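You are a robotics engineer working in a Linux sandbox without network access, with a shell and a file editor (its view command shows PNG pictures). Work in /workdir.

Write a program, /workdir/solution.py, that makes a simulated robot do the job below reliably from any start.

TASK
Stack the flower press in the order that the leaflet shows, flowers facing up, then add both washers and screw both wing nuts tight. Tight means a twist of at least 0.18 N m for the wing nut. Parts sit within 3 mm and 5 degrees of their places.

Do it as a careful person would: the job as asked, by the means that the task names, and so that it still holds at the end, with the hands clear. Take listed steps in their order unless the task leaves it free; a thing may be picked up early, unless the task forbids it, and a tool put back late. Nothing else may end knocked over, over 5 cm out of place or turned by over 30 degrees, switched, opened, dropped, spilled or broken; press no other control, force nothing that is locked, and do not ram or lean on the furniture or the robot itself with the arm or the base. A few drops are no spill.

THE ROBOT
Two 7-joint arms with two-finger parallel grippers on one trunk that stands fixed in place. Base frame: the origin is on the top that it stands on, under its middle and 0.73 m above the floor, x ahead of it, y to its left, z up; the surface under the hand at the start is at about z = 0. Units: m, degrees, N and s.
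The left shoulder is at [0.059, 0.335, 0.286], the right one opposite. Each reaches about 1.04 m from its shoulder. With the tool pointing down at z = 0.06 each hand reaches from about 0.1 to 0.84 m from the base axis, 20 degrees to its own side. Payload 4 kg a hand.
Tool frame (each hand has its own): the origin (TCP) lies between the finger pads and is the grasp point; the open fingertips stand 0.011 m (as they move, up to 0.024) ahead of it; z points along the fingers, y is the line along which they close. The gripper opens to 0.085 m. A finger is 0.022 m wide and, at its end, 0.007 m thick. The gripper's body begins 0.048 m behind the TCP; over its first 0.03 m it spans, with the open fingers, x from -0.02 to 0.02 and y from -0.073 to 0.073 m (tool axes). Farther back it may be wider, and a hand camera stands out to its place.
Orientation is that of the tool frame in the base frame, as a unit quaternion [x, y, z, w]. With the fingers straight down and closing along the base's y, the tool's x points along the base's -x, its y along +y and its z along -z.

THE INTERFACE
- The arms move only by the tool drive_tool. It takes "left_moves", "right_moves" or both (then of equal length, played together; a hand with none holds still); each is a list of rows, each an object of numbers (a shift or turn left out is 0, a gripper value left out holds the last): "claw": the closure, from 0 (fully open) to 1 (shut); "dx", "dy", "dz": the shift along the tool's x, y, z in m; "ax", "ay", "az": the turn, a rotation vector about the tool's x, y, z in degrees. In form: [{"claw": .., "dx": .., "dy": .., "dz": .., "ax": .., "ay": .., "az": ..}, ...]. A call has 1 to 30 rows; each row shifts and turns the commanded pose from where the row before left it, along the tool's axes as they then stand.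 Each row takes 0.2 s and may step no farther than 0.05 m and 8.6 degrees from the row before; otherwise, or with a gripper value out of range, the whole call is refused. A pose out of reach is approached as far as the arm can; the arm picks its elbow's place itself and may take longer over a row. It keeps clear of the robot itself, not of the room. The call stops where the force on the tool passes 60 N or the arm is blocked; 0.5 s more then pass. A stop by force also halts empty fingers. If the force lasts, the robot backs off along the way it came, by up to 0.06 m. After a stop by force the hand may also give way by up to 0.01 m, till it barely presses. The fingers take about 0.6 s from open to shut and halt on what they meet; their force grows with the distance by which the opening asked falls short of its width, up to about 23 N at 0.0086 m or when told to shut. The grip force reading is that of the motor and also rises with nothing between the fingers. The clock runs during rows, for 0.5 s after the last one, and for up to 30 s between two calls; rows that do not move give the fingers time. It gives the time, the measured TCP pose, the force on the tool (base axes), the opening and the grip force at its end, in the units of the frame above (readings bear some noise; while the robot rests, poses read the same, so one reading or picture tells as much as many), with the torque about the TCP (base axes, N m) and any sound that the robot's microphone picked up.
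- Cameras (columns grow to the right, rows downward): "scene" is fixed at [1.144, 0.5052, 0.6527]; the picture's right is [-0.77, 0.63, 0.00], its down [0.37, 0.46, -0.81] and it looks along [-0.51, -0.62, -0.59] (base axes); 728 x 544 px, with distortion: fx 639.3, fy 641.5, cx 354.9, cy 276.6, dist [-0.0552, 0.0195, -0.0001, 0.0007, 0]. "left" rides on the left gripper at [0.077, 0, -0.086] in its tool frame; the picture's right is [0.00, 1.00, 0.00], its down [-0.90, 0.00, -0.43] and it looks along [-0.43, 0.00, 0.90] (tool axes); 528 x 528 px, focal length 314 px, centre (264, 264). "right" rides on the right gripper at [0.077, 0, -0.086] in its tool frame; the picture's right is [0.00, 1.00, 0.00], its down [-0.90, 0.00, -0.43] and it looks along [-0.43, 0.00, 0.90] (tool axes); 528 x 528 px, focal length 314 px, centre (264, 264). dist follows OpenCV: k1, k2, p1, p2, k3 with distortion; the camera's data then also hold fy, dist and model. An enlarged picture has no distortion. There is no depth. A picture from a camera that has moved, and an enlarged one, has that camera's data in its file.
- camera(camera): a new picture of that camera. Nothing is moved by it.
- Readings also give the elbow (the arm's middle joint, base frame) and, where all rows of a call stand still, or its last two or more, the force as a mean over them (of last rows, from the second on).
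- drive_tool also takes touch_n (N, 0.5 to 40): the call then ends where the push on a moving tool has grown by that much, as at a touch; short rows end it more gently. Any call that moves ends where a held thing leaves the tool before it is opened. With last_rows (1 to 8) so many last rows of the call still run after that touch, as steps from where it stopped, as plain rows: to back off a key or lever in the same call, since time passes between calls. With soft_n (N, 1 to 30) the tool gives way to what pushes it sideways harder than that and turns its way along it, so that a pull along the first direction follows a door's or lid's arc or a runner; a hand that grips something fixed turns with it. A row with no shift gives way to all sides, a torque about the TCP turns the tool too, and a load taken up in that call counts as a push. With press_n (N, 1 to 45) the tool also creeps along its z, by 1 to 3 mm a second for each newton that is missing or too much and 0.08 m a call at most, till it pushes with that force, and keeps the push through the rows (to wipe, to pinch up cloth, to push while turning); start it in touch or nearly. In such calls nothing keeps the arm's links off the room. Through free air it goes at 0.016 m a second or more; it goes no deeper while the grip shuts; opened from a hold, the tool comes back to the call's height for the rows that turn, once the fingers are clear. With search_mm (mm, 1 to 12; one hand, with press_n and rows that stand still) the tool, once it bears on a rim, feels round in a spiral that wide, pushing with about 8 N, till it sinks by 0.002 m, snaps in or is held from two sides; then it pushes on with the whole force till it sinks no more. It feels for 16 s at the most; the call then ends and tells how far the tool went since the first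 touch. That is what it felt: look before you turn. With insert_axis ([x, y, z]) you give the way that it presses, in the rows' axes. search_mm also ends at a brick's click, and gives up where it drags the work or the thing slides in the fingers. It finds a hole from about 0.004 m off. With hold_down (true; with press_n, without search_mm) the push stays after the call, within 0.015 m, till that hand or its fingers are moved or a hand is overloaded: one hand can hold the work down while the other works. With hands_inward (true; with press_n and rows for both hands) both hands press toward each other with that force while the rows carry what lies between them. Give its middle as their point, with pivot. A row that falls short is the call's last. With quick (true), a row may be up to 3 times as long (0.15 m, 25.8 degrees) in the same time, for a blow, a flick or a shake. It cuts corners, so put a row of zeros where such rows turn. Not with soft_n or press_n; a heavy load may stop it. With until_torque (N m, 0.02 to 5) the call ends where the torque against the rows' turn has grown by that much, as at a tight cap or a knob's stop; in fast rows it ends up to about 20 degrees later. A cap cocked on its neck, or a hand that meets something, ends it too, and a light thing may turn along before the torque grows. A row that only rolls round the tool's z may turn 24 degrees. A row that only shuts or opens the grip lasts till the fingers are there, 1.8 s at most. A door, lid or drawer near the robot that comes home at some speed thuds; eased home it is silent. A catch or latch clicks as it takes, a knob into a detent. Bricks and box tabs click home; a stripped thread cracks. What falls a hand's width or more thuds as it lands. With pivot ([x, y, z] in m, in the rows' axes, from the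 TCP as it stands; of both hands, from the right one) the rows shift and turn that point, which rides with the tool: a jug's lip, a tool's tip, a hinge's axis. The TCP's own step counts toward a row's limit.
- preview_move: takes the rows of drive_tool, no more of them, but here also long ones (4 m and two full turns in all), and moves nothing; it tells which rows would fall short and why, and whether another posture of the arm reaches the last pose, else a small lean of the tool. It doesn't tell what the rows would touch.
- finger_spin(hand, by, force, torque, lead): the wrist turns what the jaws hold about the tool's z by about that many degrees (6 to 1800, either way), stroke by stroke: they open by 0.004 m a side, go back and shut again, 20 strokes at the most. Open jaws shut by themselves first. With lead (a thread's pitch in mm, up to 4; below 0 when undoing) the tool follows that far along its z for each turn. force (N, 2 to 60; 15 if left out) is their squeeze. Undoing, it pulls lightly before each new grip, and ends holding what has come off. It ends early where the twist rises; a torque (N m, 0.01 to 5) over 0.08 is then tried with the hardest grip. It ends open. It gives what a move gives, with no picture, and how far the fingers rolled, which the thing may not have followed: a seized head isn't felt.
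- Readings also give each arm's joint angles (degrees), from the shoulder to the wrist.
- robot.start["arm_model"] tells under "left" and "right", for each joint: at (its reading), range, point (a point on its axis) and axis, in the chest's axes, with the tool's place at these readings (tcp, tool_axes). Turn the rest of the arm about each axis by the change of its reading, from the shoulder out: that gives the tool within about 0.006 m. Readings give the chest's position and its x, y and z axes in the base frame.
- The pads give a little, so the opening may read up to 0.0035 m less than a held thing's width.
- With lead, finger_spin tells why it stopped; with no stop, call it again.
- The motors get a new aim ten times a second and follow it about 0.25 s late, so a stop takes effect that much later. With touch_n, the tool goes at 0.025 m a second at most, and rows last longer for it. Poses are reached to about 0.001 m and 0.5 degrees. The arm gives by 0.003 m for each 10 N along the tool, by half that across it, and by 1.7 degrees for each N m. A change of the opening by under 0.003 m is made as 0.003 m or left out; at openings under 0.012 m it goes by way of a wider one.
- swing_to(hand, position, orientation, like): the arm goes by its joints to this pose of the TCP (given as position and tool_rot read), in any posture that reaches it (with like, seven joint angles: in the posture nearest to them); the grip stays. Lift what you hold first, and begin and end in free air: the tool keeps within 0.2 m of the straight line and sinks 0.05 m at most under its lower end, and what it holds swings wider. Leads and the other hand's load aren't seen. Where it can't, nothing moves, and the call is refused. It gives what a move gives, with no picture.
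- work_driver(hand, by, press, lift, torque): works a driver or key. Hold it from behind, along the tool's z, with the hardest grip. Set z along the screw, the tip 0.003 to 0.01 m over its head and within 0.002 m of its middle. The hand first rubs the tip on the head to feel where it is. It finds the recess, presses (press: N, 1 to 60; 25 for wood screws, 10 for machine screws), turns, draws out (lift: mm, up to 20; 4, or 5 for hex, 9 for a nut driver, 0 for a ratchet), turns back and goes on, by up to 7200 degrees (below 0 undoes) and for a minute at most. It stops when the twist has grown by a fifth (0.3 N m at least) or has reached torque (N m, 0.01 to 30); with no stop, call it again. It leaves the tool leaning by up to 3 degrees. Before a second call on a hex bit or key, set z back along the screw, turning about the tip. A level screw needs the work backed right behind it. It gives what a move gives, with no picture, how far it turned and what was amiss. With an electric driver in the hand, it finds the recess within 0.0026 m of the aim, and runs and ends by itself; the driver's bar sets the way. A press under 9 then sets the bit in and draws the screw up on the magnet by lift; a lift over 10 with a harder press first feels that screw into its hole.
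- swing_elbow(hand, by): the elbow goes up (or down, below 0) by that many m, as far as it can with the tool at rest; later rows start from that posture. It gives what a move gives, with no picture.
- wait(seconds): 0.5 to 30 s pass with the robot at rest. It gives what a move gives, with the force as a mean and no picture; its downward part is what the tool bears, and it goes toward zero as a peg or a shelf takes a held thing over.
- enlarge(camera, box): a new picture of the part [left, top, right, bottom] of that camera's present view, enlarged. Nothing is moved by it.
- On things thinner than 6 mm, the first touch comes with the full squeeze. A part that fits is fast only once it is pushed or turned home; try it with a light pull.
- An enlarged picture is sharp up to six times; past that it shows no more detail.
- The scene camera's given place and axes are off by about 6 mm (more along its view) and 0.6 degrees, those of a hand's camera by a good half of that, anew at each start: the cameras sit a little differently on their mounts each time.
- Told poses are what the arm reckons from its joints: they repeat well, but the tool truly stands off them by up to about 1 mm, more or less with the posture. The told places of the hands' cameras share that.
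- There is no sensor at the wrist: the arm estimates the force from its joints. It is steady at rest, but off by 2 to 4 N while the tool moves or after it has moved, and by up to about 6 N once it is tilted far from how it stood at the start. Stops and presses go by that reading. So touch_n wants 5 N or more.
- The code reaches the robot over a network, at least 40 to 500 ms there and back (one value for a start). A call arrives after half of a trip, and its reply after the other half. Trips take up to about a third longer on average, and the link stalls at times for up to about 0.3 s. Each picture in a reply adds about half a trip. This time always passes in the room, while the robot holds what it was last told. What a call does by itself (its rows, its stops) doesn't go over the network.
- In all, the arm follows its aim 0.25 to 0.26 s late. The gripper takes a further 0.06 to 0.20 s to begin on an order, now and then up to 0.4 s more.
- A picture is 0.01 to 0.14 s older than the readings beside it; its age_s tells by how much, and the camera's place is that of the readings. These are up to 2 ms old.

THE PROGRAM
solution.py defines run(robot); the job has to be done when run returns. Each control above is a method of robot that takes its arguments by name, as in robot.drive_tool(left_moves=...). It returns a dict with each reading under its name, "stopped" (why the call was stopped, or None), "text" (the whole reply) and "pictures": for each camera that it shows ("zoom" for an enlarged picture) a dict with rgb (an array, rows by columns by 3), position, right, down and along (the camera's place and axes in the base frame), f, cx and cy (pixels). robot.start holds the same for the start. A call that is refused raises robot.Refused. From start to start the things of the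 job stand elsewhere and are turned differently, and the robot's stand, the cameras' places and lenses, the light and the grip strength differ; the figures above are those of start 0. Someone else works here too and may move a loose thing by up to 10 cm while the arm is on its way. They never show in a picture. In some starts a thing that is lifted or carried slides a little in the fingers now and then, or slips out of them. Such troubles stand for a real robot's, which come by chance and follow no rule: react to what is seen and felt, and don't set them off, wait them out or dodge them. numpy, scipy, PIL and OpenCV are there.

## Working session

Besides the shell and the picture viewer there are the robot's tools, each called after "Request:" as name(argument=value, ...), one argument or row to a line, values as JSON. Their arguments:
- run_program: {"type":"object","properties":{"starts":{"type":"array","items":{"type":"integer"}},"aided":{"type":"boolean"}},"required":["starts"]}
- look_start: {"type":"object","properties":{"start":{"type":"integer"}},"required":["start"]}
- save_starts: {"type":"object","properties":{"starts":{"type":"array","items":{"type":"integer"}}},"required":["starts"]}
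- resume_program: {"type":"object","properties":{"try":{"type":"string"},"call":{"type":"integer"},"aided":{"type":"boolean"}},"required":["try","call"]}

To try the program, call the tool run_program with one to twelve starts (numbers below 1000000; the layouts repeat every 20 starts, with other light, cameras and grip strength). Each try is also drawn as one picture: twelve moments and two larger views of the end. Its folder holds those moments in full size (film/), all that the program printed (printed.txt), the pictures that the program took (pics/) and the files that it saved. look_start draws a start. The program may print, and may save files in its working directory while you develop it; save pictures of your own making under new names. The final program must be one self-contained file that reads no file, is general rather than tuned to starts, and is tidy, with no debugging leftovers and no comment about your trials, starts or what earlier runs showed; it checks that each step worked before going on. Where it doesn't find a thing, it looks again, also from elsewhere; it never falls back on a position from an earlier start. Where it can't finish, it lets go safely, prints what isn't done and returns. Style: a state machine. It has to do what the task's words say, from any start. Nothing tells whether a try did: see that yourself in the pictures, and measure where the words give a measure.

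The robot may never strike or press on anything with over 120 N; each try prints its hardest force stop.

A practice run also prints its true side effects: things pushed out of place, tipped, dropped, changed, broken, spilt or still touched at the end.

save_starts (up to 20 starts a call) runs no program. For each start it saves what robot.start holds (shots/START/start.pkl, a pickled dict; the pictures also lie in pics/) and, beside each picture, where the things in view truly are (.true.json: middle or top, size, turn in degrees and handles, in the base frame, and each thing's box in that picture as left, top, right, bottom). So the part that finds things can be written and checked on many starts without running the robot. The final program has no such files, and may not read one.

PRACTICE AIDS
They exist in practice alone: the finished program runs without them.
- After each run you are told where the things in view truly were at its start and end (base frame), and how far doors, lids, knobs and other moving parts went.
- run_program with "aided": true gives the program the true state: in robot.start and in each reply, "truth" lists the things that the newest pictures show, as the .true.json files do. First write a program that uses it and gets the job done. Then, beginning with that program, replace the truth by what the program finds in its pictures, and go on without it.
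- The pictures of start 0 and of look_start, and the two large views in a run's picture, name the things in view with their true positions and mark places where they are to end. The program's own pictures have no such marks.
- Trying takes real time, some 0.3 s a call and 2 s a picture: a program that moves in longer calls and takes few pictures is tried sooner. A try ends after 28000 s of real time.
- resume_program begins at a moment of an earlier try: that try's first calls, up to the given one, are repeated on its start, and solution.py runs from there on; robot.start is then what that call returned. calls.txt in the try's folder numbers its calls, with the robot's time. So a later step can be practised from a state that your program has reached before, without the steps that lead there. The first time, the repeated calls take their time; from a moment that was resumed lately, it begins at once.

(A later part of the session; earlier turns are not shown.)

```bash
cd /workdir && for r in 016 018 019 020 021; do echo == $r; cut -c1-230 runs/${r}_start1/printed.txt | head -48; done; ls runs/021_start1
```

```text
== 016
   nut [ 0.578 -0.122  0.011] 133.53 136.135 -0.218 0.83
down r t 501.3 p [ 0.5728 -0.1249  0.0326] [30.3  0.2] err [ 0.1 -0.1  0.7] F [0.0, -1.9, -0.5] T [0.09, 0.13, 0.0] w 0.0421 0.1 sw 36 q [ -1.  58. -43.  82.  44.  57. -22.] 
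18 r t 504.0 p [ 0.5752 -0.1266  0.0361] [30.   0.5] err [0. 0. 0.] F [-1.3, -2.3, 0.2] T [0.41, -0.2, -0.06] w 0.0129 0.1 sw 36 q [ -0.  58. -43.  82.  44.  57. -23.] stopped in row 5 (right hand): the held thing left the tool; t
shut r t 506.9 p [ 0.5727 -0.1242  0.036 ] [30.  -0.1] err [-0.   0.6 -0.9] F [1.2, -2.5, 1.1] T [0.32, -0.09, -0.03] w 0.0129 23.2 sw 36 q [ -0.  58. -43.  82.  43.  58. -23.] 
open r t 510.1 p [ 0.5724 -0.1244  0.0354] [30.  -0.2] err [-0.3  0.4 -1.5] F [0.0, -2.1, -0.1] T [0.24, 0.04, -0.1] w 0.0421 0.0 sw 36 q [ -0.  58. -43.  82.  43.  57. -23.] 
   nut [ 0.564 -0.128  0.017] -170.317 0.501 -0.004 0.957
gripped r t 519.4 p [ 0.5641 -0.1285  0.0349] [ 9.6 -0.2] err [-0.5  0.2 -1.1] F [-1.2, -3.1, 0.8] T [0.32, -0.17, -0.11] w 0.0136 22.1 sw 31 q [  1.  56. -38.  84.  39.  54. -40.] 
   in hand [-0.077 -0.129  1.393] [-0.922  0.136 -0.253] 1.0 [-0.055  0.074  0.   ]
   nut in tool [ 0.586 -0.17  25.208] [-0.01   0.008 -1.   ]
CALL 28
     {'name': 'press base', 'centre': [0.548, 0.053, 0.041], 'yaw': 135.0, 'tilt': 0, 'foot_top_z': [0.008, 0.074]}
     {'name': 'wing nut', 'centre': [0.501, 0.099, 0.084], 'yaw': -50.0, 'tilt': 1, 'foot_top_z': [0.075, 0.094]}
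touch r t 532.8 p [0.5011 0.0986 0.0975] [129.8   0.2] err [0. 0. 0.] F [0.3, -0.3, 0.4] T [-0.1, 0.05, -0.09] w 0.0136 23.0 sw 55 q [ 21.  66. -62.  62.  55.  79.  56.] stopped in row 1 (right hand): the force on the tool changed
     {'name': 'press base', 'centre': [0.548, 0.053, 0.041], 'yaw': 135.0, 'tilt': 0, 'foot_top_z': [0.008, 0.074]}
     {'name': 'wing nut', 'centre': [0.501, 0.099, 0.081], 'yaw': -50.0, 'tilt': 0, 'foot_top_z': [0.071, 0.09]}
press r t 534.9 p [0.5011 0.0987 0.0974] [129.8   0.1] err [ 0.   0.1 -0.1] F [-0.9, -1.9, 6.2] T [-0.14, 0.11, -0.08] w 0.0136 23.0 sw 56 q [ 21.  66. -62.  62.  55.  79.  56.] 
     {'name': 'press base', 'centre': [0.548, 0.053, 0.041], 'yaw': 135.0, 'tilt': 0, 'foot_top_z': [0.008, 0.074]}
     {'name': 'wing nut', 'centre': [0.501, 0.099, 0.08], 'yaw': -50.0, 'tilt': 0, 'foot_top_z': [0.071, 0.09]}
rolled r t 540.9 p [0.5008 0.0997 0.0967] [-50.1   0.1] err [-0.3  1.  -0.7] F [-2.6, -2.8, 1.7] T [0.3, -0.07, -0.1] w 0.0136 22.8 sw 18 q [  35.   54.  -21.   63.   18.   66. -105.] 
     {'name': 'press base', 'centre': [0.548, 0.053, 0.041], 'yaw': 135.0, 'tilt': 0, 'foot_top_z': [0.008, 0.074]}
     {'name': 'wing nut', 'centre': [0.501, 0.1, 0.08], 'yaw': 132.0, 'tilt': 0, 'foot_top_z': [0.071, 0.089]}
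open r t 543.0 p [0.5008 0.0997 0.0966] [-50.1   0.3] err [ 0.   0.  -0.1] F [-0.5, -1.7, -3.1] T [0.31, -0.15, -0.11] w 0.0416 0.1 sw 18 q [  35.   54.  -21.   63.   18.   66. -105.] 
     {'name': 'press base', 'centre': [0.548, 0.053, 0.041], 'yaw': 135.0, 'tilt': 0, 'foot_top_z': [0.008, 0.074]}
     {'name': 'wing nut', 'centre': [0.501, 0.1, 0.08], 'yaw': 132.0, 'tilt': 0, 'foot_top_z': [0.071, 0.089]}
shut r t 549.1 p [0.5015 0.0988 0.0944] [129.9  -0.1] err [ 0.7 -0.9 -2.3] F [0.5, -0.6, -2.1] T [-0.04, 0.24, -0.13] w 0.0136 22.7 sw 59 q [ 21.  68. -65.  62.  58.  80.  55.] 
rolled r t 554.6 p [0.5014 0.0996 0.0927] [-49.9  -0. ] err [-0.1  0.8 -1.7] F [-0.9, -2.7, 5.2] T [0.06, -0.04, -0.15] w 0.0124 22.9 sw 22 q [  33.   55.  -25.   63.   22.   66. -107.] 
     {'name': 'press base', 'centre': [0.548, 0.053, 0.041], 'yaw': 135.0, 'tilt': 0, 'foot_top_z': [0.008, 0.074]}
     {'name': 'wing nut', 'centre': [0.501, 0.1, 0.08], 'yaw': -28.0, 'tilt': 0, 'foot_top_z': [0.07, 0.089]}
open r t 556.9 p [0.5016 0.0997 0.0927] [-49.9   0. ] err [0.2 0.1 0. ] F [0.5, -1.6, -0.3] T [0.07, -0.05, -0.19] w 0.0421 0.0 sw 22 q [  33.   55.  -25.   63.   22.   66. -107.] 
     {'name': 'press base', 'centre': [0.548, 0.053, 0.041], 'yaw': 135.0, 'tilt': 0, 'foot_top_z': [0.008, 0.074]}
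     {'name': 'wing nut', 'centre': [0.501, 0.1, 0.08], 'yaw': -28.0, 'tilt': 0, 'foot_top_z': [0.07, 0.089]}
shut r t 563.3 p [0.5012 0.0997 0.0888] [129.8   0. ] err [-0.2  0.1 -3.9] F [0.7, -0.6, 1.0] T [0.1, -0.01, -0.06] w 0.0124 22.6 sw 57 q [ 21.  67. -63.  62.  57.  79.  55.] 
rolled r t 568.8 p [0.5011 0.1    0.0885] [-49.8  -0.2] err [-0.1  0.3 -0.3] F [-3.3, -0.9, 7.7] T [0.27, -0.38, -0.13] w 0.0124 22.7 sw 20 q [  34.   55.  -22.   63.   20.   65. -106.] 
     {'name': 'press base', 'centre': [0.548, 0.053, 0.041], 'yaw': 135.0, 'tilt': 0, 'foot_top_z': [0.008, 0.074]}
     {'name': 'wing nut', 'centre': [0.501, 0.1, 0.079], 'yaw': 153.0, 'tilt': 0, 'foot_top_z': [0.07, 0.088]}
open r t 570.9 p [0.501  0.0999 0.0883] [-49.8  -0.2] err [-0.1 -0.1 -0.2] F [-1.7, -1.7, 0.9] T [0.03, -0.28, -0.11] w 0.0416 0.1 sw 20 q [  34.   55.  -22.   63.   20.   65. -106.] 
     {'name': 'press base', 'centre': [0.548, 0.053, 0.041], 'yaw': 135.0, 'tilt': 0, 'foot_top_z': [0.008, 0.074]}
     {'name': 'wing nut', 'centre': [0.501, 0.1, 0.079], 'yaw': 153.0, 'tilt': 0, 'foot_top_z': [0.07, 0.088]}
shut r t 576.3 p [0.5019 0.0996 0.0885] [129.7   0.2] err [ 0.8 -0.4  0. ] F [-0.7, -0.8, 4.9] T [0.15, -0.1, 0.08] w 0.0124 23.0 sw 52 q [ 22.  65. -58.  63.  53.  76.  57.] 
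CALL 51
== 018
grip n 4 t 581.7 [500.8  99.5  94.7] az 130.3 F [1.4, -0.9, 0.0] Tz -0.09 w 0.0129 [('base', [0.548, 0.054, 0.041], 135.0), (' nut', [0.501, 0.1, 0.079], 152.0)]  
stroke 0 n 5 t 585.2 [500.7  98.9  94.2] az -49.5 F [0.3, -1.7, -1.3] Tz -0.21 w 0.0124 [('base', [0.547, 0.052, 0.041], 135.0), (' nut', [0.501, 0.099, 0.079], -27.0)]  
    twist -0.05
stroke 1 n 10 t 595.9 [500.6  99.5  94.3] az -49.7 F [1.2, -0.5, -1.1] Tz -0.13 w 0.0124 [('base', [0.546, 0.052, 0.041], 134.0), (' nut', [0.5, 0.1, 0.078], 153.0)]  
    twist -0.02
stroke 2 n 15 t 606.5 [500.9  99.3  94. ] az -50.1 F [1.7, -2.4, -0.7] Tz -0.13 w 0.0124 [('base', [0.546, 0.05, 0.041], 133.0), (' nut', [0.501, 0.099, 0.078], -28.0)]  
    twist -0.07
stroke 3 n 20 t 617.0 [500.8  99.3  94.5] az -49.8 F [1.1, -1.6, -0.8] Tz 0.05 w 0.0124 [('base', [0.544, 0.051, 0.041], 132.0), (' nut', [0.5, 0.1, 0.077], 152.0)]  
    twist -0.01
stroke 4 n 25 t 628.6 [500.4  99.5  94.3] az -50.1 F [0.5, -2.6, 0.2] Tz -0.1 w 0.0124 [('base', [0.543, 0.048, 0.041], 130.0), (' nut', [0.501, 0.099, 0.077], -28.0)]  
    twist -0.08
stroke 5 n 30 t 639.1 [500.5  99.9  94.5] az -49.5 F [1.3, -0.4, -0.3] Tz -0.15 w 0.0124 [('base', [0.541, 0.048, 0.041], 129.0), (' nut', [0.5, 0.1, 0.076], 153.0)]  
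    twist 0.03
stroke 6 n 35 t 651.2 [500.8  99.5  94. ] az -49.5 F [0.5, -1.8, -0.8] Tz -0.23 w 0.0124 [('base', [0.541, 0.047, 0.041], 128.0), (' nut', [0.501, 0.1, 0.076], -27.0)]  
    twist -0.06
stroke 7 n 40 t 661.3 [500.7 100.   94.6] az -50.1 F [0.9, -1.7, 0.2] Tz -0.23 w 0.0124 [('base', [0.54, 0.047, 0.041], 127.0), (' nut', [0.501, 0.1, 0.076], 152.0)]  
    twist -0.17
stroke 8 n 45 t 671.8 [500.5 100.4  94.3] az -50.1 F [1.9, -2.5, 0.1] Tz -0.15 w 0.0124 [('base', [0.539, 0.046, 0.041], 125.0), (' nut', [0.501, 0.1, 0.075], -28.0)]  
    twist 0.08
stroke 9 n 50 t 681.4 [500.9  99.2  95. ] az 84.1 F [-0.5, -2.1, -0.4] Tz -0.19 w 0.0129 [('base', [0.539, 0.045, 0.041], 125.0), (' nut', [0.501, 0.099, 0.075], -75.0)] stopped in row 4 (right hand): the torque grew by the amount
    twist -0.06
CALL 51
shut n 52 t 684.4 [500.8  99.2  94.8] az 84.1 F [-0.1, -1.5, -0.6] Tz -0.11 w 0.0129 [('base', [0.539, 0.045, 0.041], 125.0), (' nut', [0.501, 0.099, 0.075], -75.0)]  
step n 53 t 685.4 [501.4  99.3  94.7] az 79.3 F [-0.3, -2.2, -0.1] Tz 0.12 w 0.0124 [('base', [0.537, 0.043, 0.041], 122.0), (' nut', [0.501, 0.099, 0.075], -78.0)]  
step n 54 t 686.5 [501.2  99.5  94.7] az 74.4 F [1.1, -1.8, -1.0] Tz 0.12 w 0.0124 [('base', [0.533, 0.041, 0.041], 119.0), (' nut', [0.501, 0.099, 0.075], -83.0)]  
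    twist 0.13
step n 57 t 690.2 [501.6  99.3  94.7] az 69.3 F [0.0, -1.7, -1.4] Tz -0.11 w 0.0124 [('base', [0.53, 0.039, 0.041], 115.0), (' nut', [0.501, 0.099, 0.075], -88.0)]  
step n 58 t 691.3 [500.7  99.9  94.8] az 64.3 F [1.9, -0.7, -0.3] Tz 0.19 w 0.0129 [('base', [0.524, 0.038, 0.041], 111.0), (' nut', [0.5, 0.099, 0.075], -93.0)]  
    twist 0.13
step n 61 t 694.9 [500.8 100.1  94.7] az 59.3 F [1.9, -1.4, -0.6] Tz -0.08 w 0.0129 [('base', [0.519, 0.036, 0.041], 106.0), (' nut', [0.501, 0.1, 0.075], -98.0)]  
step n 62 t 695.9 [501.2  99.8  94.8] az 54.4 F [3.4, 0.1, -1.0] Tz 0.17 w 0.0129 [('base', [0.518, 0.036, 0.041], 105.0), (' nut', [0.501, 0.1, 0.075], -102.0)]  
    twist 0.28
step n 65 t 699.6 [501.4  99.7  94.5] az 49.5 F [2.0, -2.6, 0.5] Tz 0.03 w 0.0129 [('base', [0.519, 0.036, 0.041], 105.0), (' nut', [0.501, 0.099, 0.075], -107.0)]  
step n 66 t 700.6 [501.9  99.7  94.5] az 44.6 F [3.0, -2.9, -0.6] Tz 0.19 w 0.0129 [('base', [0.519, 0.036, 0.041], 105.0), (' nut', [0.502, 0.099, 0.075], -112.0)]  
    twist 0.28
step n 69 t 704.6 [501.7  98.9  94.6] az 39.7 F [2.1, -1.9, 0.4] Tz 0.2 w 0.0129 [('base', [0.519, 0.036, 0.041], 105.0), (' nut', [0.502, 0.099, 0.075], -116.0)]  
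step n 70 t 705.7 [501.5  98.9  94.7] az 34.6 F [2.9, -1.8, 0.3] Tz 0.28 w 0.0129 [('base', [0.519, 0.036, 0.041], 105.0), (' nut', [0.502, 0.099, 0.075], -121.0)]  
    twist 0.34
== 019
grip n 4 t 581.7 [500.8  99.5  94.7] az 130.3 lag 0.32 F [1.4, -0.9, 0.0] Tz -0.09 w 0.0129 [('base', [0.548, 0.054, 0.041], 135.0), (' nut', [0.501, 0.1, 0.079], 152.0)]  
 pressed n 5 t 582.7 [500.9  99.7  94.6] az 130.2 lag 0.21 F [-0.6, -3.3, 7.7] Tz -0.13 w 0.0129 [('base', [0.548, 0.054, 0.041], 135.0), (' nut', [0.501, 0.1, 0.079], 152.0)]  
stroke 0 n 6 t 586.1 [500.8 100.2  93.9] az -49.6 lag 0.36 F [-0.7, -1.2, 6.9] Tz -0.16 w 0.0124 [('base', [0.548, 0.054, 0.041], 135.0), (' nut', [0.501, 0.1, 0.079], -27.0)]  
   open n 8 t 590.1 [500.4  99.5  94.4] az -49.7 lag 0.32 F [2.4, -1.9, 0.3] Tz -0.08 w 0.0421 [('base', [0.548, 0.053, 0.041], 135.0), (' nut', [0.501, 0.099, 0.079], -27.0)]  
 pressed n 12 t 597.1 [500.8  99.   94.4] az 130.3 lag 0.32 F [-0.3, -5.4, 9.4] Tz -0.25 w 0.0124 [('base', [0.548, 0.053, 0.041], 135.0), (' nut', [0.501, 0.099, 0.079], -27.0)]  
stroke 1 n 13 t 599.8 [501.7  99.6  94.4] az 63.4 lag 0.00 F [-0.4, -3.4, -0.6] Tz 0.01 w 0.0124 [('base', [0.548, 0.053, 0.041], 135.0), (' nut', [0.502, 0.099, 0.079], -94.0)] stopped in row 5 (right hand): the torque grew by th
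   open n 15 t 602.2 [501.2  99.1  94.3] az 63.4 lag -0.00 F [-0.1, -1.9, -1.0] Tz -0.02 w 0.0421 [('base', [0.548, 0.053, 0.041], 135.0), (' nut', [0.501, 0.099, 0.078], -94.0)]  
 pressed n 19 t 607.3 [500.9  99.4  93.5] az 129.9 lag -0.06 F [-1.9, -2.8, 7.4] Tz -0.1 w 0.0129 [('base', [0.548, 0.053, 0.041], 135.0), (' nut', [0.501, 0.099, 0.078], -71.0)]  
stroke 2 n 20 t 610.7 [501.7  98.9  92.7] az -50.1 lag -0.06 F [0.8, -4.6, 6.8] Tz -0.04 w 0.0129 [('base', [0.548, 0.053, 0.041], 135.0), (' nut', [0.501, 0.099, 0.078], 109.0)]  
   open n 22 t 613.1 [500.5  99.   93. ] az -50.1 lag -0.06 F [0.1, -4.2, 0.2] Tz -0.02 w 0.0421 [('base', [0.548, 0.053, 0.041], 136.0), (' nut', [0.501, 0.099, 0.078], 109.0)]  
 pressed n 26 t 619.8 [500.7  99.2  93.2] az 129.8 lag -0.11 F [-1.9, -4.8, 7.3] Tz -0.23 w 0.0129 [('base', [0.548, 0.053, 0.041], 135.0), (' nut', [0.501, 0.1, 0.078], 109.0)]  
stroke 3 n 27 t 624.4 [501.1  99.8  92. ] az -50.1 lag -0.01 F [-0.1, -1.8, 4.6] Tz -0.08 w 0.0129 [('base', [0.548, 0.053, 0.041], 135.0), (' nut', [0.501, 0.1, 0.077], -71.0)]  
   open n 29 t 628.4 [501.3  99.   92.6] az -50.2 lag -0.11 F [0.2, -2.2, 0.1] Tz -0.18 w 0.0421 [('base', [0.548, 0.053, 0.041], 136.0), (' nut', [0.501, 0.099, 0.077], -71.0)]  
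 pressed n 33 t 635.1 [500.6  99.2  91.9] az 129.8 lag -0.17 F [-1.0, -5.3, 4.5] Tz 0.16 w 0.0129 [('base', [0.548, 0.053, 0.041], 135.0), (' nut', [0.501, 0.1, 0.077], -71.0)]  
stroke 4 n 34 t 638.5 [500.6  99.9  91. ] az -49.8 lag 0.19 F [-3.3, -3.8, 6.7] Tz 0.01 w 0.0129 [('base', [0.548, 0.053, 0.041], 135.0), (' nut', [0.501, 0.1, 0.077], 109.0)]  
   open n 36 t 641.0 [500.8  98.7  92.5] az -49.9 lag 0.08 F [-1.1, -4.2, 1.3] Tz -0.06 w 0.0421 [('base', [0.548, 0.052, 0.041], 136.0), (' nut', [0.501, 0.099, 0.077], 109.0)]  
 pressed n 40 t 648.0 [500.3  99.   91.8] az 129.9 lag -0.07 F [-0.6, -4.2, 9.5] Tz -0.06 w 0.0129 [('base', [0.548, 0.053, 0.041], 136.0), (' nut', [0.501, 0.099, 0.077], 109.0)]  
stroke 5 n 41 t 651.4 [501.7  98.2  91. ] az -50.1 lag -0.07 F [-1.3, -4.2, 6.5] Tz -0.04 w 0.0129 [('base', [0.548, 0.053, 0.041], 135.0), (' nut', [0.501, 0.099, 0.076], -71.0)]  
   open n 43 t 653.8 [500.7  98.7  92.2] az -49.9 lag 0.08 F [-0.4, -2.8, 0.5] Tz -0.06 w 0.0421 [('base', [0.547, 0.053, 0.041], 136.0), (' nut', [0.5, 0.099, 0.076], -71.0)]  
 pressed n 47 t 660.6 [500.9  99.   90.6] az 129.8 lag -0.18 F [-1.7, -3.8, 5.5] Tz -0.26 w 0.0129 [('base', [0.547, 0.054, 0.041], 135.0), (' nut', [0.5, 0.1, 0.077], -71.0)]  
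stroke 6 n 48 t 665.8 [500.  101.   89.7] az -49.7 lag 0.29 F [-2.6, 0.5, 4.9] Tz -0.03 w 0.0129 [('base', [0.547, 0.054, 0.041], 135.0), (' nut', [0.501, 0.1, 0.076], 109.0)]  
   open n 50 t 668.2 [501.2  99.1  91.5] az -50.1 lag -0.07 F [1.1, -1.2, -0.1] Tz -0.08 w 0.0421 [('base', [0.548, 0.052, 0.041], 135.0), (' nut', [0.502, 0.098, 0.076], 109.0)]  
 pressed n 54 t 675.4 [500.7  99.   90.6] az 130.1 lag 0.12 F [-1.7, -4.3, 8.4] Tz -0.05 w 0.0129 [('base', [0.548, 0.052, 0.041], 135.0), (' nut', [0.502, 0.099, 0.076], 109.0)]  
stroke 7 n 55 t 678.7 [502.1  98.   90.2] az -50.1 lag -0.03 F [0.8, -2.4, 5.1] Tz 0.02 w 0.0129 [('base', [0.548, 0.052, 0.041], 135.0), (' nut', [0.502, 0.099, 0.075], -71.0)]  
   open n 57 t 681.1 [500.7  99.   91.2] az -50.1 lag -0.03 F [-0.6, -0.7, -1.5] Tz -0.05 w 0.0421 [('base', [0.547, 0.053, 0.041], 135.0), (' nut', [0.5, 0.1, 0.075], -71.0)]  
 pressed n 61 t 688.4 [500.9  98.9  90.1] az 130.1 lag 0.07 F [-2.8, -3.3, 8.5] Tz -0.13 w 0.0129 [('base', [0.547, 0.054, 0.041], 135.0), (' nut', [0.5, 0.1, 0.075], -71.0)]  
stroke 8 n 62 t 692.7 [500.3 101.2  89.4] az -49.5 lag 0.43 F [-1.5, 2.2, 4.9] Tz -0.15 w 0.0129 [('base', [0.547, 0.054, 0.041], 135.0), (' nut', [0.501, 0.101, 0.075], 109.0)]  
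   open n 64 t 696.6 [500.9  99.1  89.9] az -49.9 lag 0.07 F [0.0, -0.8, -0.8] Tz -0.25 w 0.0421 [('base', [0.548, 0.052, 0.041], 135.0), (' nut', [0.502, 0.099, 0.075], 109.0)]  
 pressed n 68 t 703.5 [501.1  99.   89.6] az 130.3 lag 0.27 F [-2.4, -4.6, 8.4] Tz -0.03 w 0.0129 [('base', [0.548, 0.052, 0.041], 135.0), (' nut', [0.502, 0.099, 0.075], 109.0)]  
stroke 9 n 69 t 707.5 [502.2  98.3  89.4] az -49.6 lag 0.32 F [0.0, -4.0, 7.3] Tz 0.06 w 0.0129 [('base', [0.548, 0.052, 0.041], 135.0), (' nut', [0.502, 0.099, 0.074], -70.0)]  
   open n 71 t 710.1 [500.8  98.9  89.1] az -49.6 lag 0.32 F [0.2, -1.7, 0.7] Tz -0.07 w 0.0421 [('base', [0.547, 0.052, 0.041], 135.0), (' nut', [0.501, 0.099, 0.075], -70.0)]  
 pressed n 75 t 717.5 [501.1  99.1  89.2] az 130.1 lag 0.12 F [-2.1, -3.6, 6.8] Tz -0.14 w 0.0129 [('base', [0.547, 0.053, 0.041], 134.0), (' nut', [0.501, 0.1, 0.074], -70.0)]  
stroke 10 n 76 t 723.0 [503.3  97.3  88.8] az -49.7 lag 0.33 F [-0.9, -5.7, 6.4] Tz 0.14 w 0.0129 [('base', [0.546, 0.052, 0.041], 133.0), (' nut', [0.501, 0.1, 0.074], 150.0)]  
   open n 78 t 725.3 [500.9  98.6  89.1] az -50.2 lag -0.14 F [0.8, -3.5, -0.9] Tz 0.03 w 0.0421 [('base', [0.543, 0.052, 0.041], 132.0), (' nut', [0.499, 0.101, 0.074], 150.0)]  
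 pressed n 82 t 732.1 [501.   99.6  89. ] az 130.1 lag 0.06 F [0.5, -0.2, 5.6] Tz -0.08 w 0.0129 [('base', [0.544, 0.053, 0.041], 132.0), (' nut', [0.5, 0.102, 0.074], 150.0)]  
stroke 11 n 83 t 735.6 [503.1  99.1  88.7] az 26.4 lag 0.00 F [1.9, -2.9, -1.0] Tz 0.16 w 0.0145 [('base', [0.522, 0.037, 0.041], 103.0), (' nut', [0.506, 0.102, 0.074], 53.0)] stopped in row 9 (right hand): the torque grew by the
   open n 85 t 738.0 [500.  100.1  89.3] az 25.7 lag -0.69 F [0.6, -1.8, -0.1] Tz -0.07 w 0.0423 [('base', [0.521, 0.038, 0.041], 104.0), (' nut', [0.506, 0.102, 0.074], 53.0)]  
CALL 85
shut n 87 t 741.2 [499.8 100.5  88.8] az 35.6 lag -0.71 F [-0.7, -1.3, 1.0] Tz -0.25 w 0.0129 [('base', [0.52, 0.04, 0.041], 104.0), (' nut', [0.505, 0.104, 0.074], 54.0)]  
 pressed n 88 t 742.1 [500.  100.6  88.7] az 35.6 lag -0.71 F [-4.2, -5.0, 11.7] Tz -0.23 w 0.0129 [('base', [0.52, 0.04, 0.041], 104.0), (' nut', [0.505, 0.104, 0.074], 54.0)]  
step n 89 t 743.4 [500.2 101.1  88.6] az 31.3 lag -0.02 F [-3.6, -2.8, 10.1] Tz 0.36 w 0.0131 [('base', [0.52, 0.04, 0.041], 103.0), (' nut', [0.505, 0.104, 0.074], 53.0)]  
step n 90 t 744.4 [500.2 100.9  88.5] az 26.3 lag 0.00 F [-2.8, -3.5, 9.0] Tz 0.27 w 0.0147 [('base', [0.52, 0.04, 0.041], 103.0), (' nut', [0.505, 0.104, 0.074], 53.0)]  
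step n 91 t 745.4 [499.8 100.6  88.4] az 21.6 lag 0.22 F [-2.1, -4.1, 10.4] Tz 0.32 w 0.0161 [('base', [0.52, 0.04, 0.041], 103.0), (' nut', [0.505, 0.104, 0.074], 53.0)]  
step n 92 t 746.4 [500.9 101.4  88.3] az 16.3 lag -0.02 F [-1.8, -3.2, 9.2] Tz 0.3 w 0.0173 [('base', [0.521, 0.041, 0.041], 102.0), (' nut', [0.507, 0.105, 0.074], 52.0)]  
step n 93 t 747.5 [500.4 101.4  88.3] az 11.3 lag -0.09 F [-2.6, -1.2, 9.1] Tz 0.33 w 0.0184 [('base', [0.521, 0.041, 0.041], 102.0), (' nut', [0.507, 0.105, 0.074], 52.0)]  
step n 94 t 748.5 [500.1 101.6  88.3] az 6.5 lag 0.19 F [-5.4, -2.6, 10.0] Tz 0.29 w 0.0191 [('base', [0.521, 0.041, 0.041], 102.0), (' nut', [0.507, 0.105, 0.074], 52.0)]  
step n 95 t 749.7 [500.  101.9  88.2] az 1.1 lag -0.20 F [-4.0, -5.2, 10.3] Tz 0.08 w 0.0205 [('base', [0.521, 0.041, 0.041], 102.0), (' nut', [0.507, 0.106, 0.074], 52.0)]  
step n 96 t 750.7 [499.4 102.4  88.2] az -3.7 lag -0.02 F [-2.3, -2.8, 9.0] Tz 0.18 w 0.0207 [('base', [0.521, 0.041, 0.041], 102.0), (' nut', [0.508, 0.106, 0.074], 52.0)]  
== 020
grip 3 702.3 [500.7  99.1  93.6] az 129.8 F [1.0, -1.4, 0.3] Tz -0.05 w 0.0129 [('base', [0.548, 0.052, 0.041], 135.0), (' nut', [0.502, 0.099, 0.075], 109.0)]  
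pressed 4 703.7 [501.1  99.1  89.3] az 129.8 F [-2.3, -7.3, 14.9] Tz -0.06 w 0.0124 [('base', [0.548, 0.052, 0.041], 135.0), (' nut', [0.502, 0.099, 0.075], 108.0)]  
clock: 703.7
left_position: [0.3819, 0.6223, 0.3704]
left_tool_rot: [0.905, -0.425, 0.001, 0.0]
left_ft_force: [1.5, 1.0, -0.3]
left_mean force: [1.38, 0.96, -0.2]
left_torque: [0.14, 0.31, -0.07]
left_gripper_width: 0.0361
left_grip_force: 0.1
left_joint angles: [-63.6, 19.4, -31.6, 74.2, 9.9, 89.0, 83.6]
left_elbow: [0.1151, 0.4551, 0.6841]
right_position: [0.5011, 0.0991, 0.0893]
right_tool_rot: [0.424, 0.906, 0.003, 0.001]
right_ft_force: [-2.3, -7.3, 14.9]
right_mean force: [-1.84, -5.35, 12.32]
right_torque: [-0.06, 0.28, -0.06]
right_gripper_width: 0.0124
right_grip_force: 22.5
right_joint angles: [21.2, 66.0, -60.6, 63.4, 54.7, 77.0, 55.6]
right_elbow: [0.419, -0.2, 0.4619]
right joints allow a turn about the tool's z of: [290.0, -120.0]
chest position: [0.0, -0.0, 0.2858]
chest axes: [[1.0, 0.0, 0.0002], [0.0, 1.0, 0.0], [-0.0002, 0.0, 1.0]]
still 5 704.7 [501.2  99.2  89.3] az 129.7 F [-2.2, -6.7, 15.1] Tz -0.05 w 0.0124 [('base', [0.548, 0.052, 0.041], 135.0), (' nut', [0.502, 0.099, 0.075], 108.0)]  
step 6 705.9 [501.4  99.4  89.2] az 115.1 F [-3.9, -6.2, 19.9] Tz 0.13 w 0.0124 [('base', [0.548, 0.052, 0.041], 135.0), (' nut', [0.502, 0.099, 0.075], 93.0)]  
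step 7 707.1 [501.7  99.9  89.2] az 100.0 F [-3.8, -6.1, 19.9] Tz -0.02 w 0.0129 [('base', [0.548, 0.052, 0.041], 135.0), (' nut', [0.502, 0.099, 0.075], 78.0)]  
step 8 708.3 [502.  100.1  89.2] az 85.4 F [-5.1, -5.6, 23.7] Tz -0.1 w 0.0129 [('base', [0.548, 0.052, 0.041], 135.0), (' nut', [0.502, 0.099, 0.075], 64.0)]  
step 9 709.6 [502.3 100.   89. ] az 70.2 F [-5.1, -6.5, 20.6] Tz 0.09 w 0.0129 [('base', [0.548, 0.052, 0.041], 135.0), (' nut', [0.502, 0.099, 0.075], 49.0)]  
step 10 710.8 [502.5 100.   89. ] az 55.0 F [-2.6, -6.7, 22.6] Tz -0.14 w 0.0129 [('base', [0.548, 0.052, 0.041], 134.0), (' nut', [0.502, 0.1, 0.075], 34.0)]  
step 11 712.0 [502.8 100.   89. ] az 40.1 F [-3.6, -6.0, 20.6] Tz -0.14 w 0.0129 [('base', [0.548, 0.052, 0.041], 134.0), (' nut', [0.502, 0.1, 0.075], 19.0)]  
step 12 713.2 [502.9 100.   89. ] az 25.2 F [-2.4, -7.0, 23.5] Tz -0.11 w 0.0129 [('base', [0.548, 0.052, 0.041], 134.0), (' nut', [0.502, 0.1, 0.075], 4.0)]  
step 13 714.4 [503.   99.8  89.1] az 10.3 F [-1.8, -6.1, 21.0] Tz -0.02 w 0.0129 [('base', [0.548, 0.052, 0.041], 134.0), (' nut', [0.502, 0.1, 0.075], -10.0)]  
step 14 715.5 [503.2  99.6  89. ] az -4.9 F [-0.8, -5.7, 20.8] Tz -0.04 w 0.0129 [('base', [0.548, 0.052, 0.041], 134.0), (' nut', [0.502, 0.1, 0.075], -26.0)]  
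step 15 716.7 [503.3  99.5  89. ] az -20.0 F [-4.9, -6.0, 21.5] Tz 0.0 w 0.0129 [('base', [0.548, 0.053, 0.041], 134.0), (' nut', [0.502, 0.1, 0.075], -41.0)]  
step 16 717.9 [503.3  99.5  89. ] az -34.7 F [-4.6, -8.3, 21.4] Tz 0.09 w 0.0129 [('base', [0.548, 0.053, 0.041], 134.0), (' nut', [0.503, 0.1, 0.074], -55.0)]  
step 17 719.1 [503.2  99.3  89.1] az -49.9 F [-3.1, -7.3, 22.0] Tz 0.04 w 0.0129 [('base', [0.548, 0.053, 0.041], 134.0), (' nut', [0.503, 0.1, 0.074], -71.0)]  
still 18 720.1 [503.3  99.4  89.1] az -50.1 F [-3.1, -7.3, 22.3] Tz -0.03 w 0.0129 [('base', [0.548, 0.053, 0.041], 134.0), (' nut', [0.503, 0.101, 0.074], -71.0)]  
back 19 721.3 [503.5  99.8  89.2] az -35.3 F [-3.2, -7.1, 20.7] Tz -0.21 w 0.0129 [('base', [0.548, 0.053, 0.041], 134.0), (' nut', [0.503, 0.101, 0.074], -57.0)]  
up 20 722.3 [503.4  99.7  89.2] az -35.2 F [0.9, -3.3, 8.2] Tz 0.0 w 0.0129 [('base', [0.548, 0.053, 0.041], 134.0), (' nut', [0.503, 0.101, 0.075], -57.0)]  
open 21 724.4 [503.3  99.6  89.1] az -35.2 F [-1.1, -2.8, 0.2] Tz -0.07 w 0.0421 [('base', [0.548, 0.053, 0.041], 134.0), (' nut', [0.503, 0.101, 0.075], -57.0)]  
== 021
up 725.4 [498.7  99.3  90. ] az -34.8 F [-0.7, -2.3, 1.6] Tz -0.24 w 0.0421 [([0.548, 0.053, 0.041], 134.0), ([0.503, 0.101, 0.075], -57.0)]  
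grip 731.5 [501.1  98.8  91.1] az 145.0 F [-0.4, -0.8, -0.5] Tz -0.18 w 0.0129 [([0.547, 0.052, 0.041], 134.0), ([0.501, 0.099, 0.075], -56.0)]  
pressed 733.0 [502.   99.7  89.1] az 145.0 F [-4.1, -5.8, 18.4] Tz -0.1 w 0.0129 [([0.548, 0.053, 0.041], 134.0), ([0.502, 0.1, 0.074], -56.0)]  
step 734.1 [501.9  99.7  89.1] az 135.3 F [-2.7, -4.7, 21.4] Tz -0.03 w 0.0129 [([0.548, 0.053, 0.041], 134.0), ([0.502, 0.1, 0.074], -66.0)]  
step 735.1 [502.   99.8  89. ] az 125.0 F [-2.8, -6.7, 21.8] Tz -0.05 w 0.0129 [([0.548, 0.053, 0.041], 134.0), ([0.502, 0.1, 0.074], -76.0)]  
step 736.2 [502.1  99.8  89. ] az 115.3 F [-2.0, -4.5, 18.3] Tz 0.15 w 0.0129 [([0.548, 0.053, 0.041], 134.0), ([0.502, 0.1, 0.074], -85.0)]  
step 737.3 [502.1  99.9  88.9] az 105.2 F [-6.4, -4.4, 22.7] Tz 0.18 w 0.0129 [([0.548, 0.053, 0.041], 134.0), ([0.502, 0.1, 0.074], -96.0)]  
step 738.3 [502.   99.9  88.9] az 95.4 F [-4.2, -5.1, 21.1] Tz 0.02 w 0.0129 [([0.548, 0.053, 0.041], 134.0), ([0.502, 0.1, 0.074], -105.0)]  
step 739.4 [502.2 100.   88.9] az 85.1 F [-5.0, -6.5, 23.1] Tz 0.05 w 0.0129 [([0.548, 0.053, 0.041], 134.0), ([0.502, 0.101, 0.074], -115.0)]  
step 740.5 [502.2 100.1  88.9] az 75.3 F [-4.4, -6.6, 22.0] Tz -0.16 w 0.0129 [([0.548, 0.053, 0.041], 134.0), ([0.502, 0.101, 0.074], -125.0)]  
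step 741.6 [502.3 100.2  88.8] az 65.2 F [-5.3, -3.6, 20.6] Tz 0.13 w 0.0129 [([0.548, 0.053, 0.041], 134.0), ([0.502, 0.101, 0.074], -135.0)]  
step 742.7 [502.1 100.4  88.9] az 55.3 F [-6.0, -6.7, 24.0] Tz -0.05 w 0.0129 [([0.548, 0.053, 0.041], 134.0), ([0.503, 0.101, 0.074], -145.0)]  
step 743.7 [502.2 100.5  88.9] az 45.2 F [-4.9, -6.1, 22.5] Tz 0.06 w 0.0129 [([0.548, 0.053, 0.041], 134.0), ([0.503, 0.101, 0.074], -155.0)]  
step 744.8 [502.3 100.6  88.8] az 35.2 F [-4.6, -5.6, 22.3] Tz 0.03 w 0.0129 [([0.548, 0.053, 0.041], 134.0), ([0.503, 0.101, 0.074], -164.0)]  
step 745.8 [502.3 100.6  88.8] az 25.3 F [-2.6, -4.9, 21.6] Tz 0.0 w 0.0129 [([0.548, 0.053, 0.041], 134.0), ([0.503, 0.101, 0.074], -174.0)]  
step 746.9 [502.3 100.7  88.8] az 15.4 F [-2.2, -4.2, 20.8] Tz 0.06 w 0.0129 [([0.548, 0.053, 0.041], 133.0), ([0.503, 0.101, 0.074], 177.0)]  
step 748.0 [502.4 100.7  88.8] az 5.2 F [-2.2, -4.2, 21.2] Tz -0.1 w 0.0129 [([0.548, 0.053, 0.041], 133.0), ([0.503, 0.101, 0.074], 167.0)]  
step 749.1 [502.6 100.9  88.7] az -4.5 F [-4.4, -5.0, 23.2] Tz 0.22 w 0.0129 [([0.548, 0.053, 0.041], 133.0), ([0.503, 0.101, 0.074], 158.0)]  
step 750.2 [502.9 100.9  88.6] az -14.4 F [-3.7, -3.7, 20.1] Tz -0.15 w 0.0129 [([0.548, 0.053, 0.041], 133.0), ([0.503, 0.101, 0.074], 149.0)]  
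step 751.3 [503.8 100.5  88.4] az -24.7 F [-2.7, -2.6, 21.7] Tz 0.06 w 0.0136 [([0.548, 0.053, 0.041], 133.0), ([0.503, 0.101, 0.074], 148.0)]  
step 752.4 [504.6  99.8  88.5] az -35.0 F [-2.9, -4.0, 22.0] Tz 0.04 w 0.0136 [([0.548, 0.053, 0.041], 133.0), ([0.503, 0.101, 0.074], 148.0)]  
step 753.5 [504.8  99.1  88.6] az -44.9 F [0.0, -6.5, 22.5] Tz -0.32 w 0.0131 [([0.548, 0.053, 0.041], 133.0), ([0.503, 0.101, 0.074], 148.0)]  
step 754.5 [504.7  98.7  88.6] az -54.7 F [-0.2, -7.4, 21.7] Tz 0.11 w 0.0129 [([0.548, 0.053, 0.041], 133.0), ([0.503, 0.102, 0.074], 145.0)]  
step 755.6 [504.4  98.7  88.6] az -64.7 F [-2.5, -7.2, 22.3] Tz 0.31 w 0.0129 [([0.548, 0.053, 0.041], 133.0), ([0.503, 0.102, 0.074], 136.0)]  
step 756.6 [503.9  98.9  88.6] az -74.8 F [-0.5, -6.4, 22.1] Tz 0.01 w 0.0129 [([0.548, 0.053, 0.041], 133.0), ([0.503, 0.102, 0.074], 126.0)]  
back 757.7 [504.4  99.2  88.6] az -65.6 F [-2.7, -7.0, 20.3] Tz -0.28 w 0.0129 [([0.548, 0.053, 0.041], 133.0), ([0.503, 0.102, 0.074], 133.0)]  
open 759.5 [504.2  99.5  88.7] az -65.5 F [1.2, -2.3, -2.0] Tz -0.05 w 0.0421 [([0.548, 0.053, 0.041], 133.0), ([0.503, 0.102, 0.074], 134.0)]  
up 760.6 [502.2  98.9  85.2] az -65.0 F [3.0, -1.5, 2.5] Tz -0.08 w 0.0421 [([0.548, 0.053, 0.041], 133.0), ([0.503, 0.101, 0.074], 134.0)]  
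calls.txt
emb.pkl
film
film.png
printed.txt
solution.py
```

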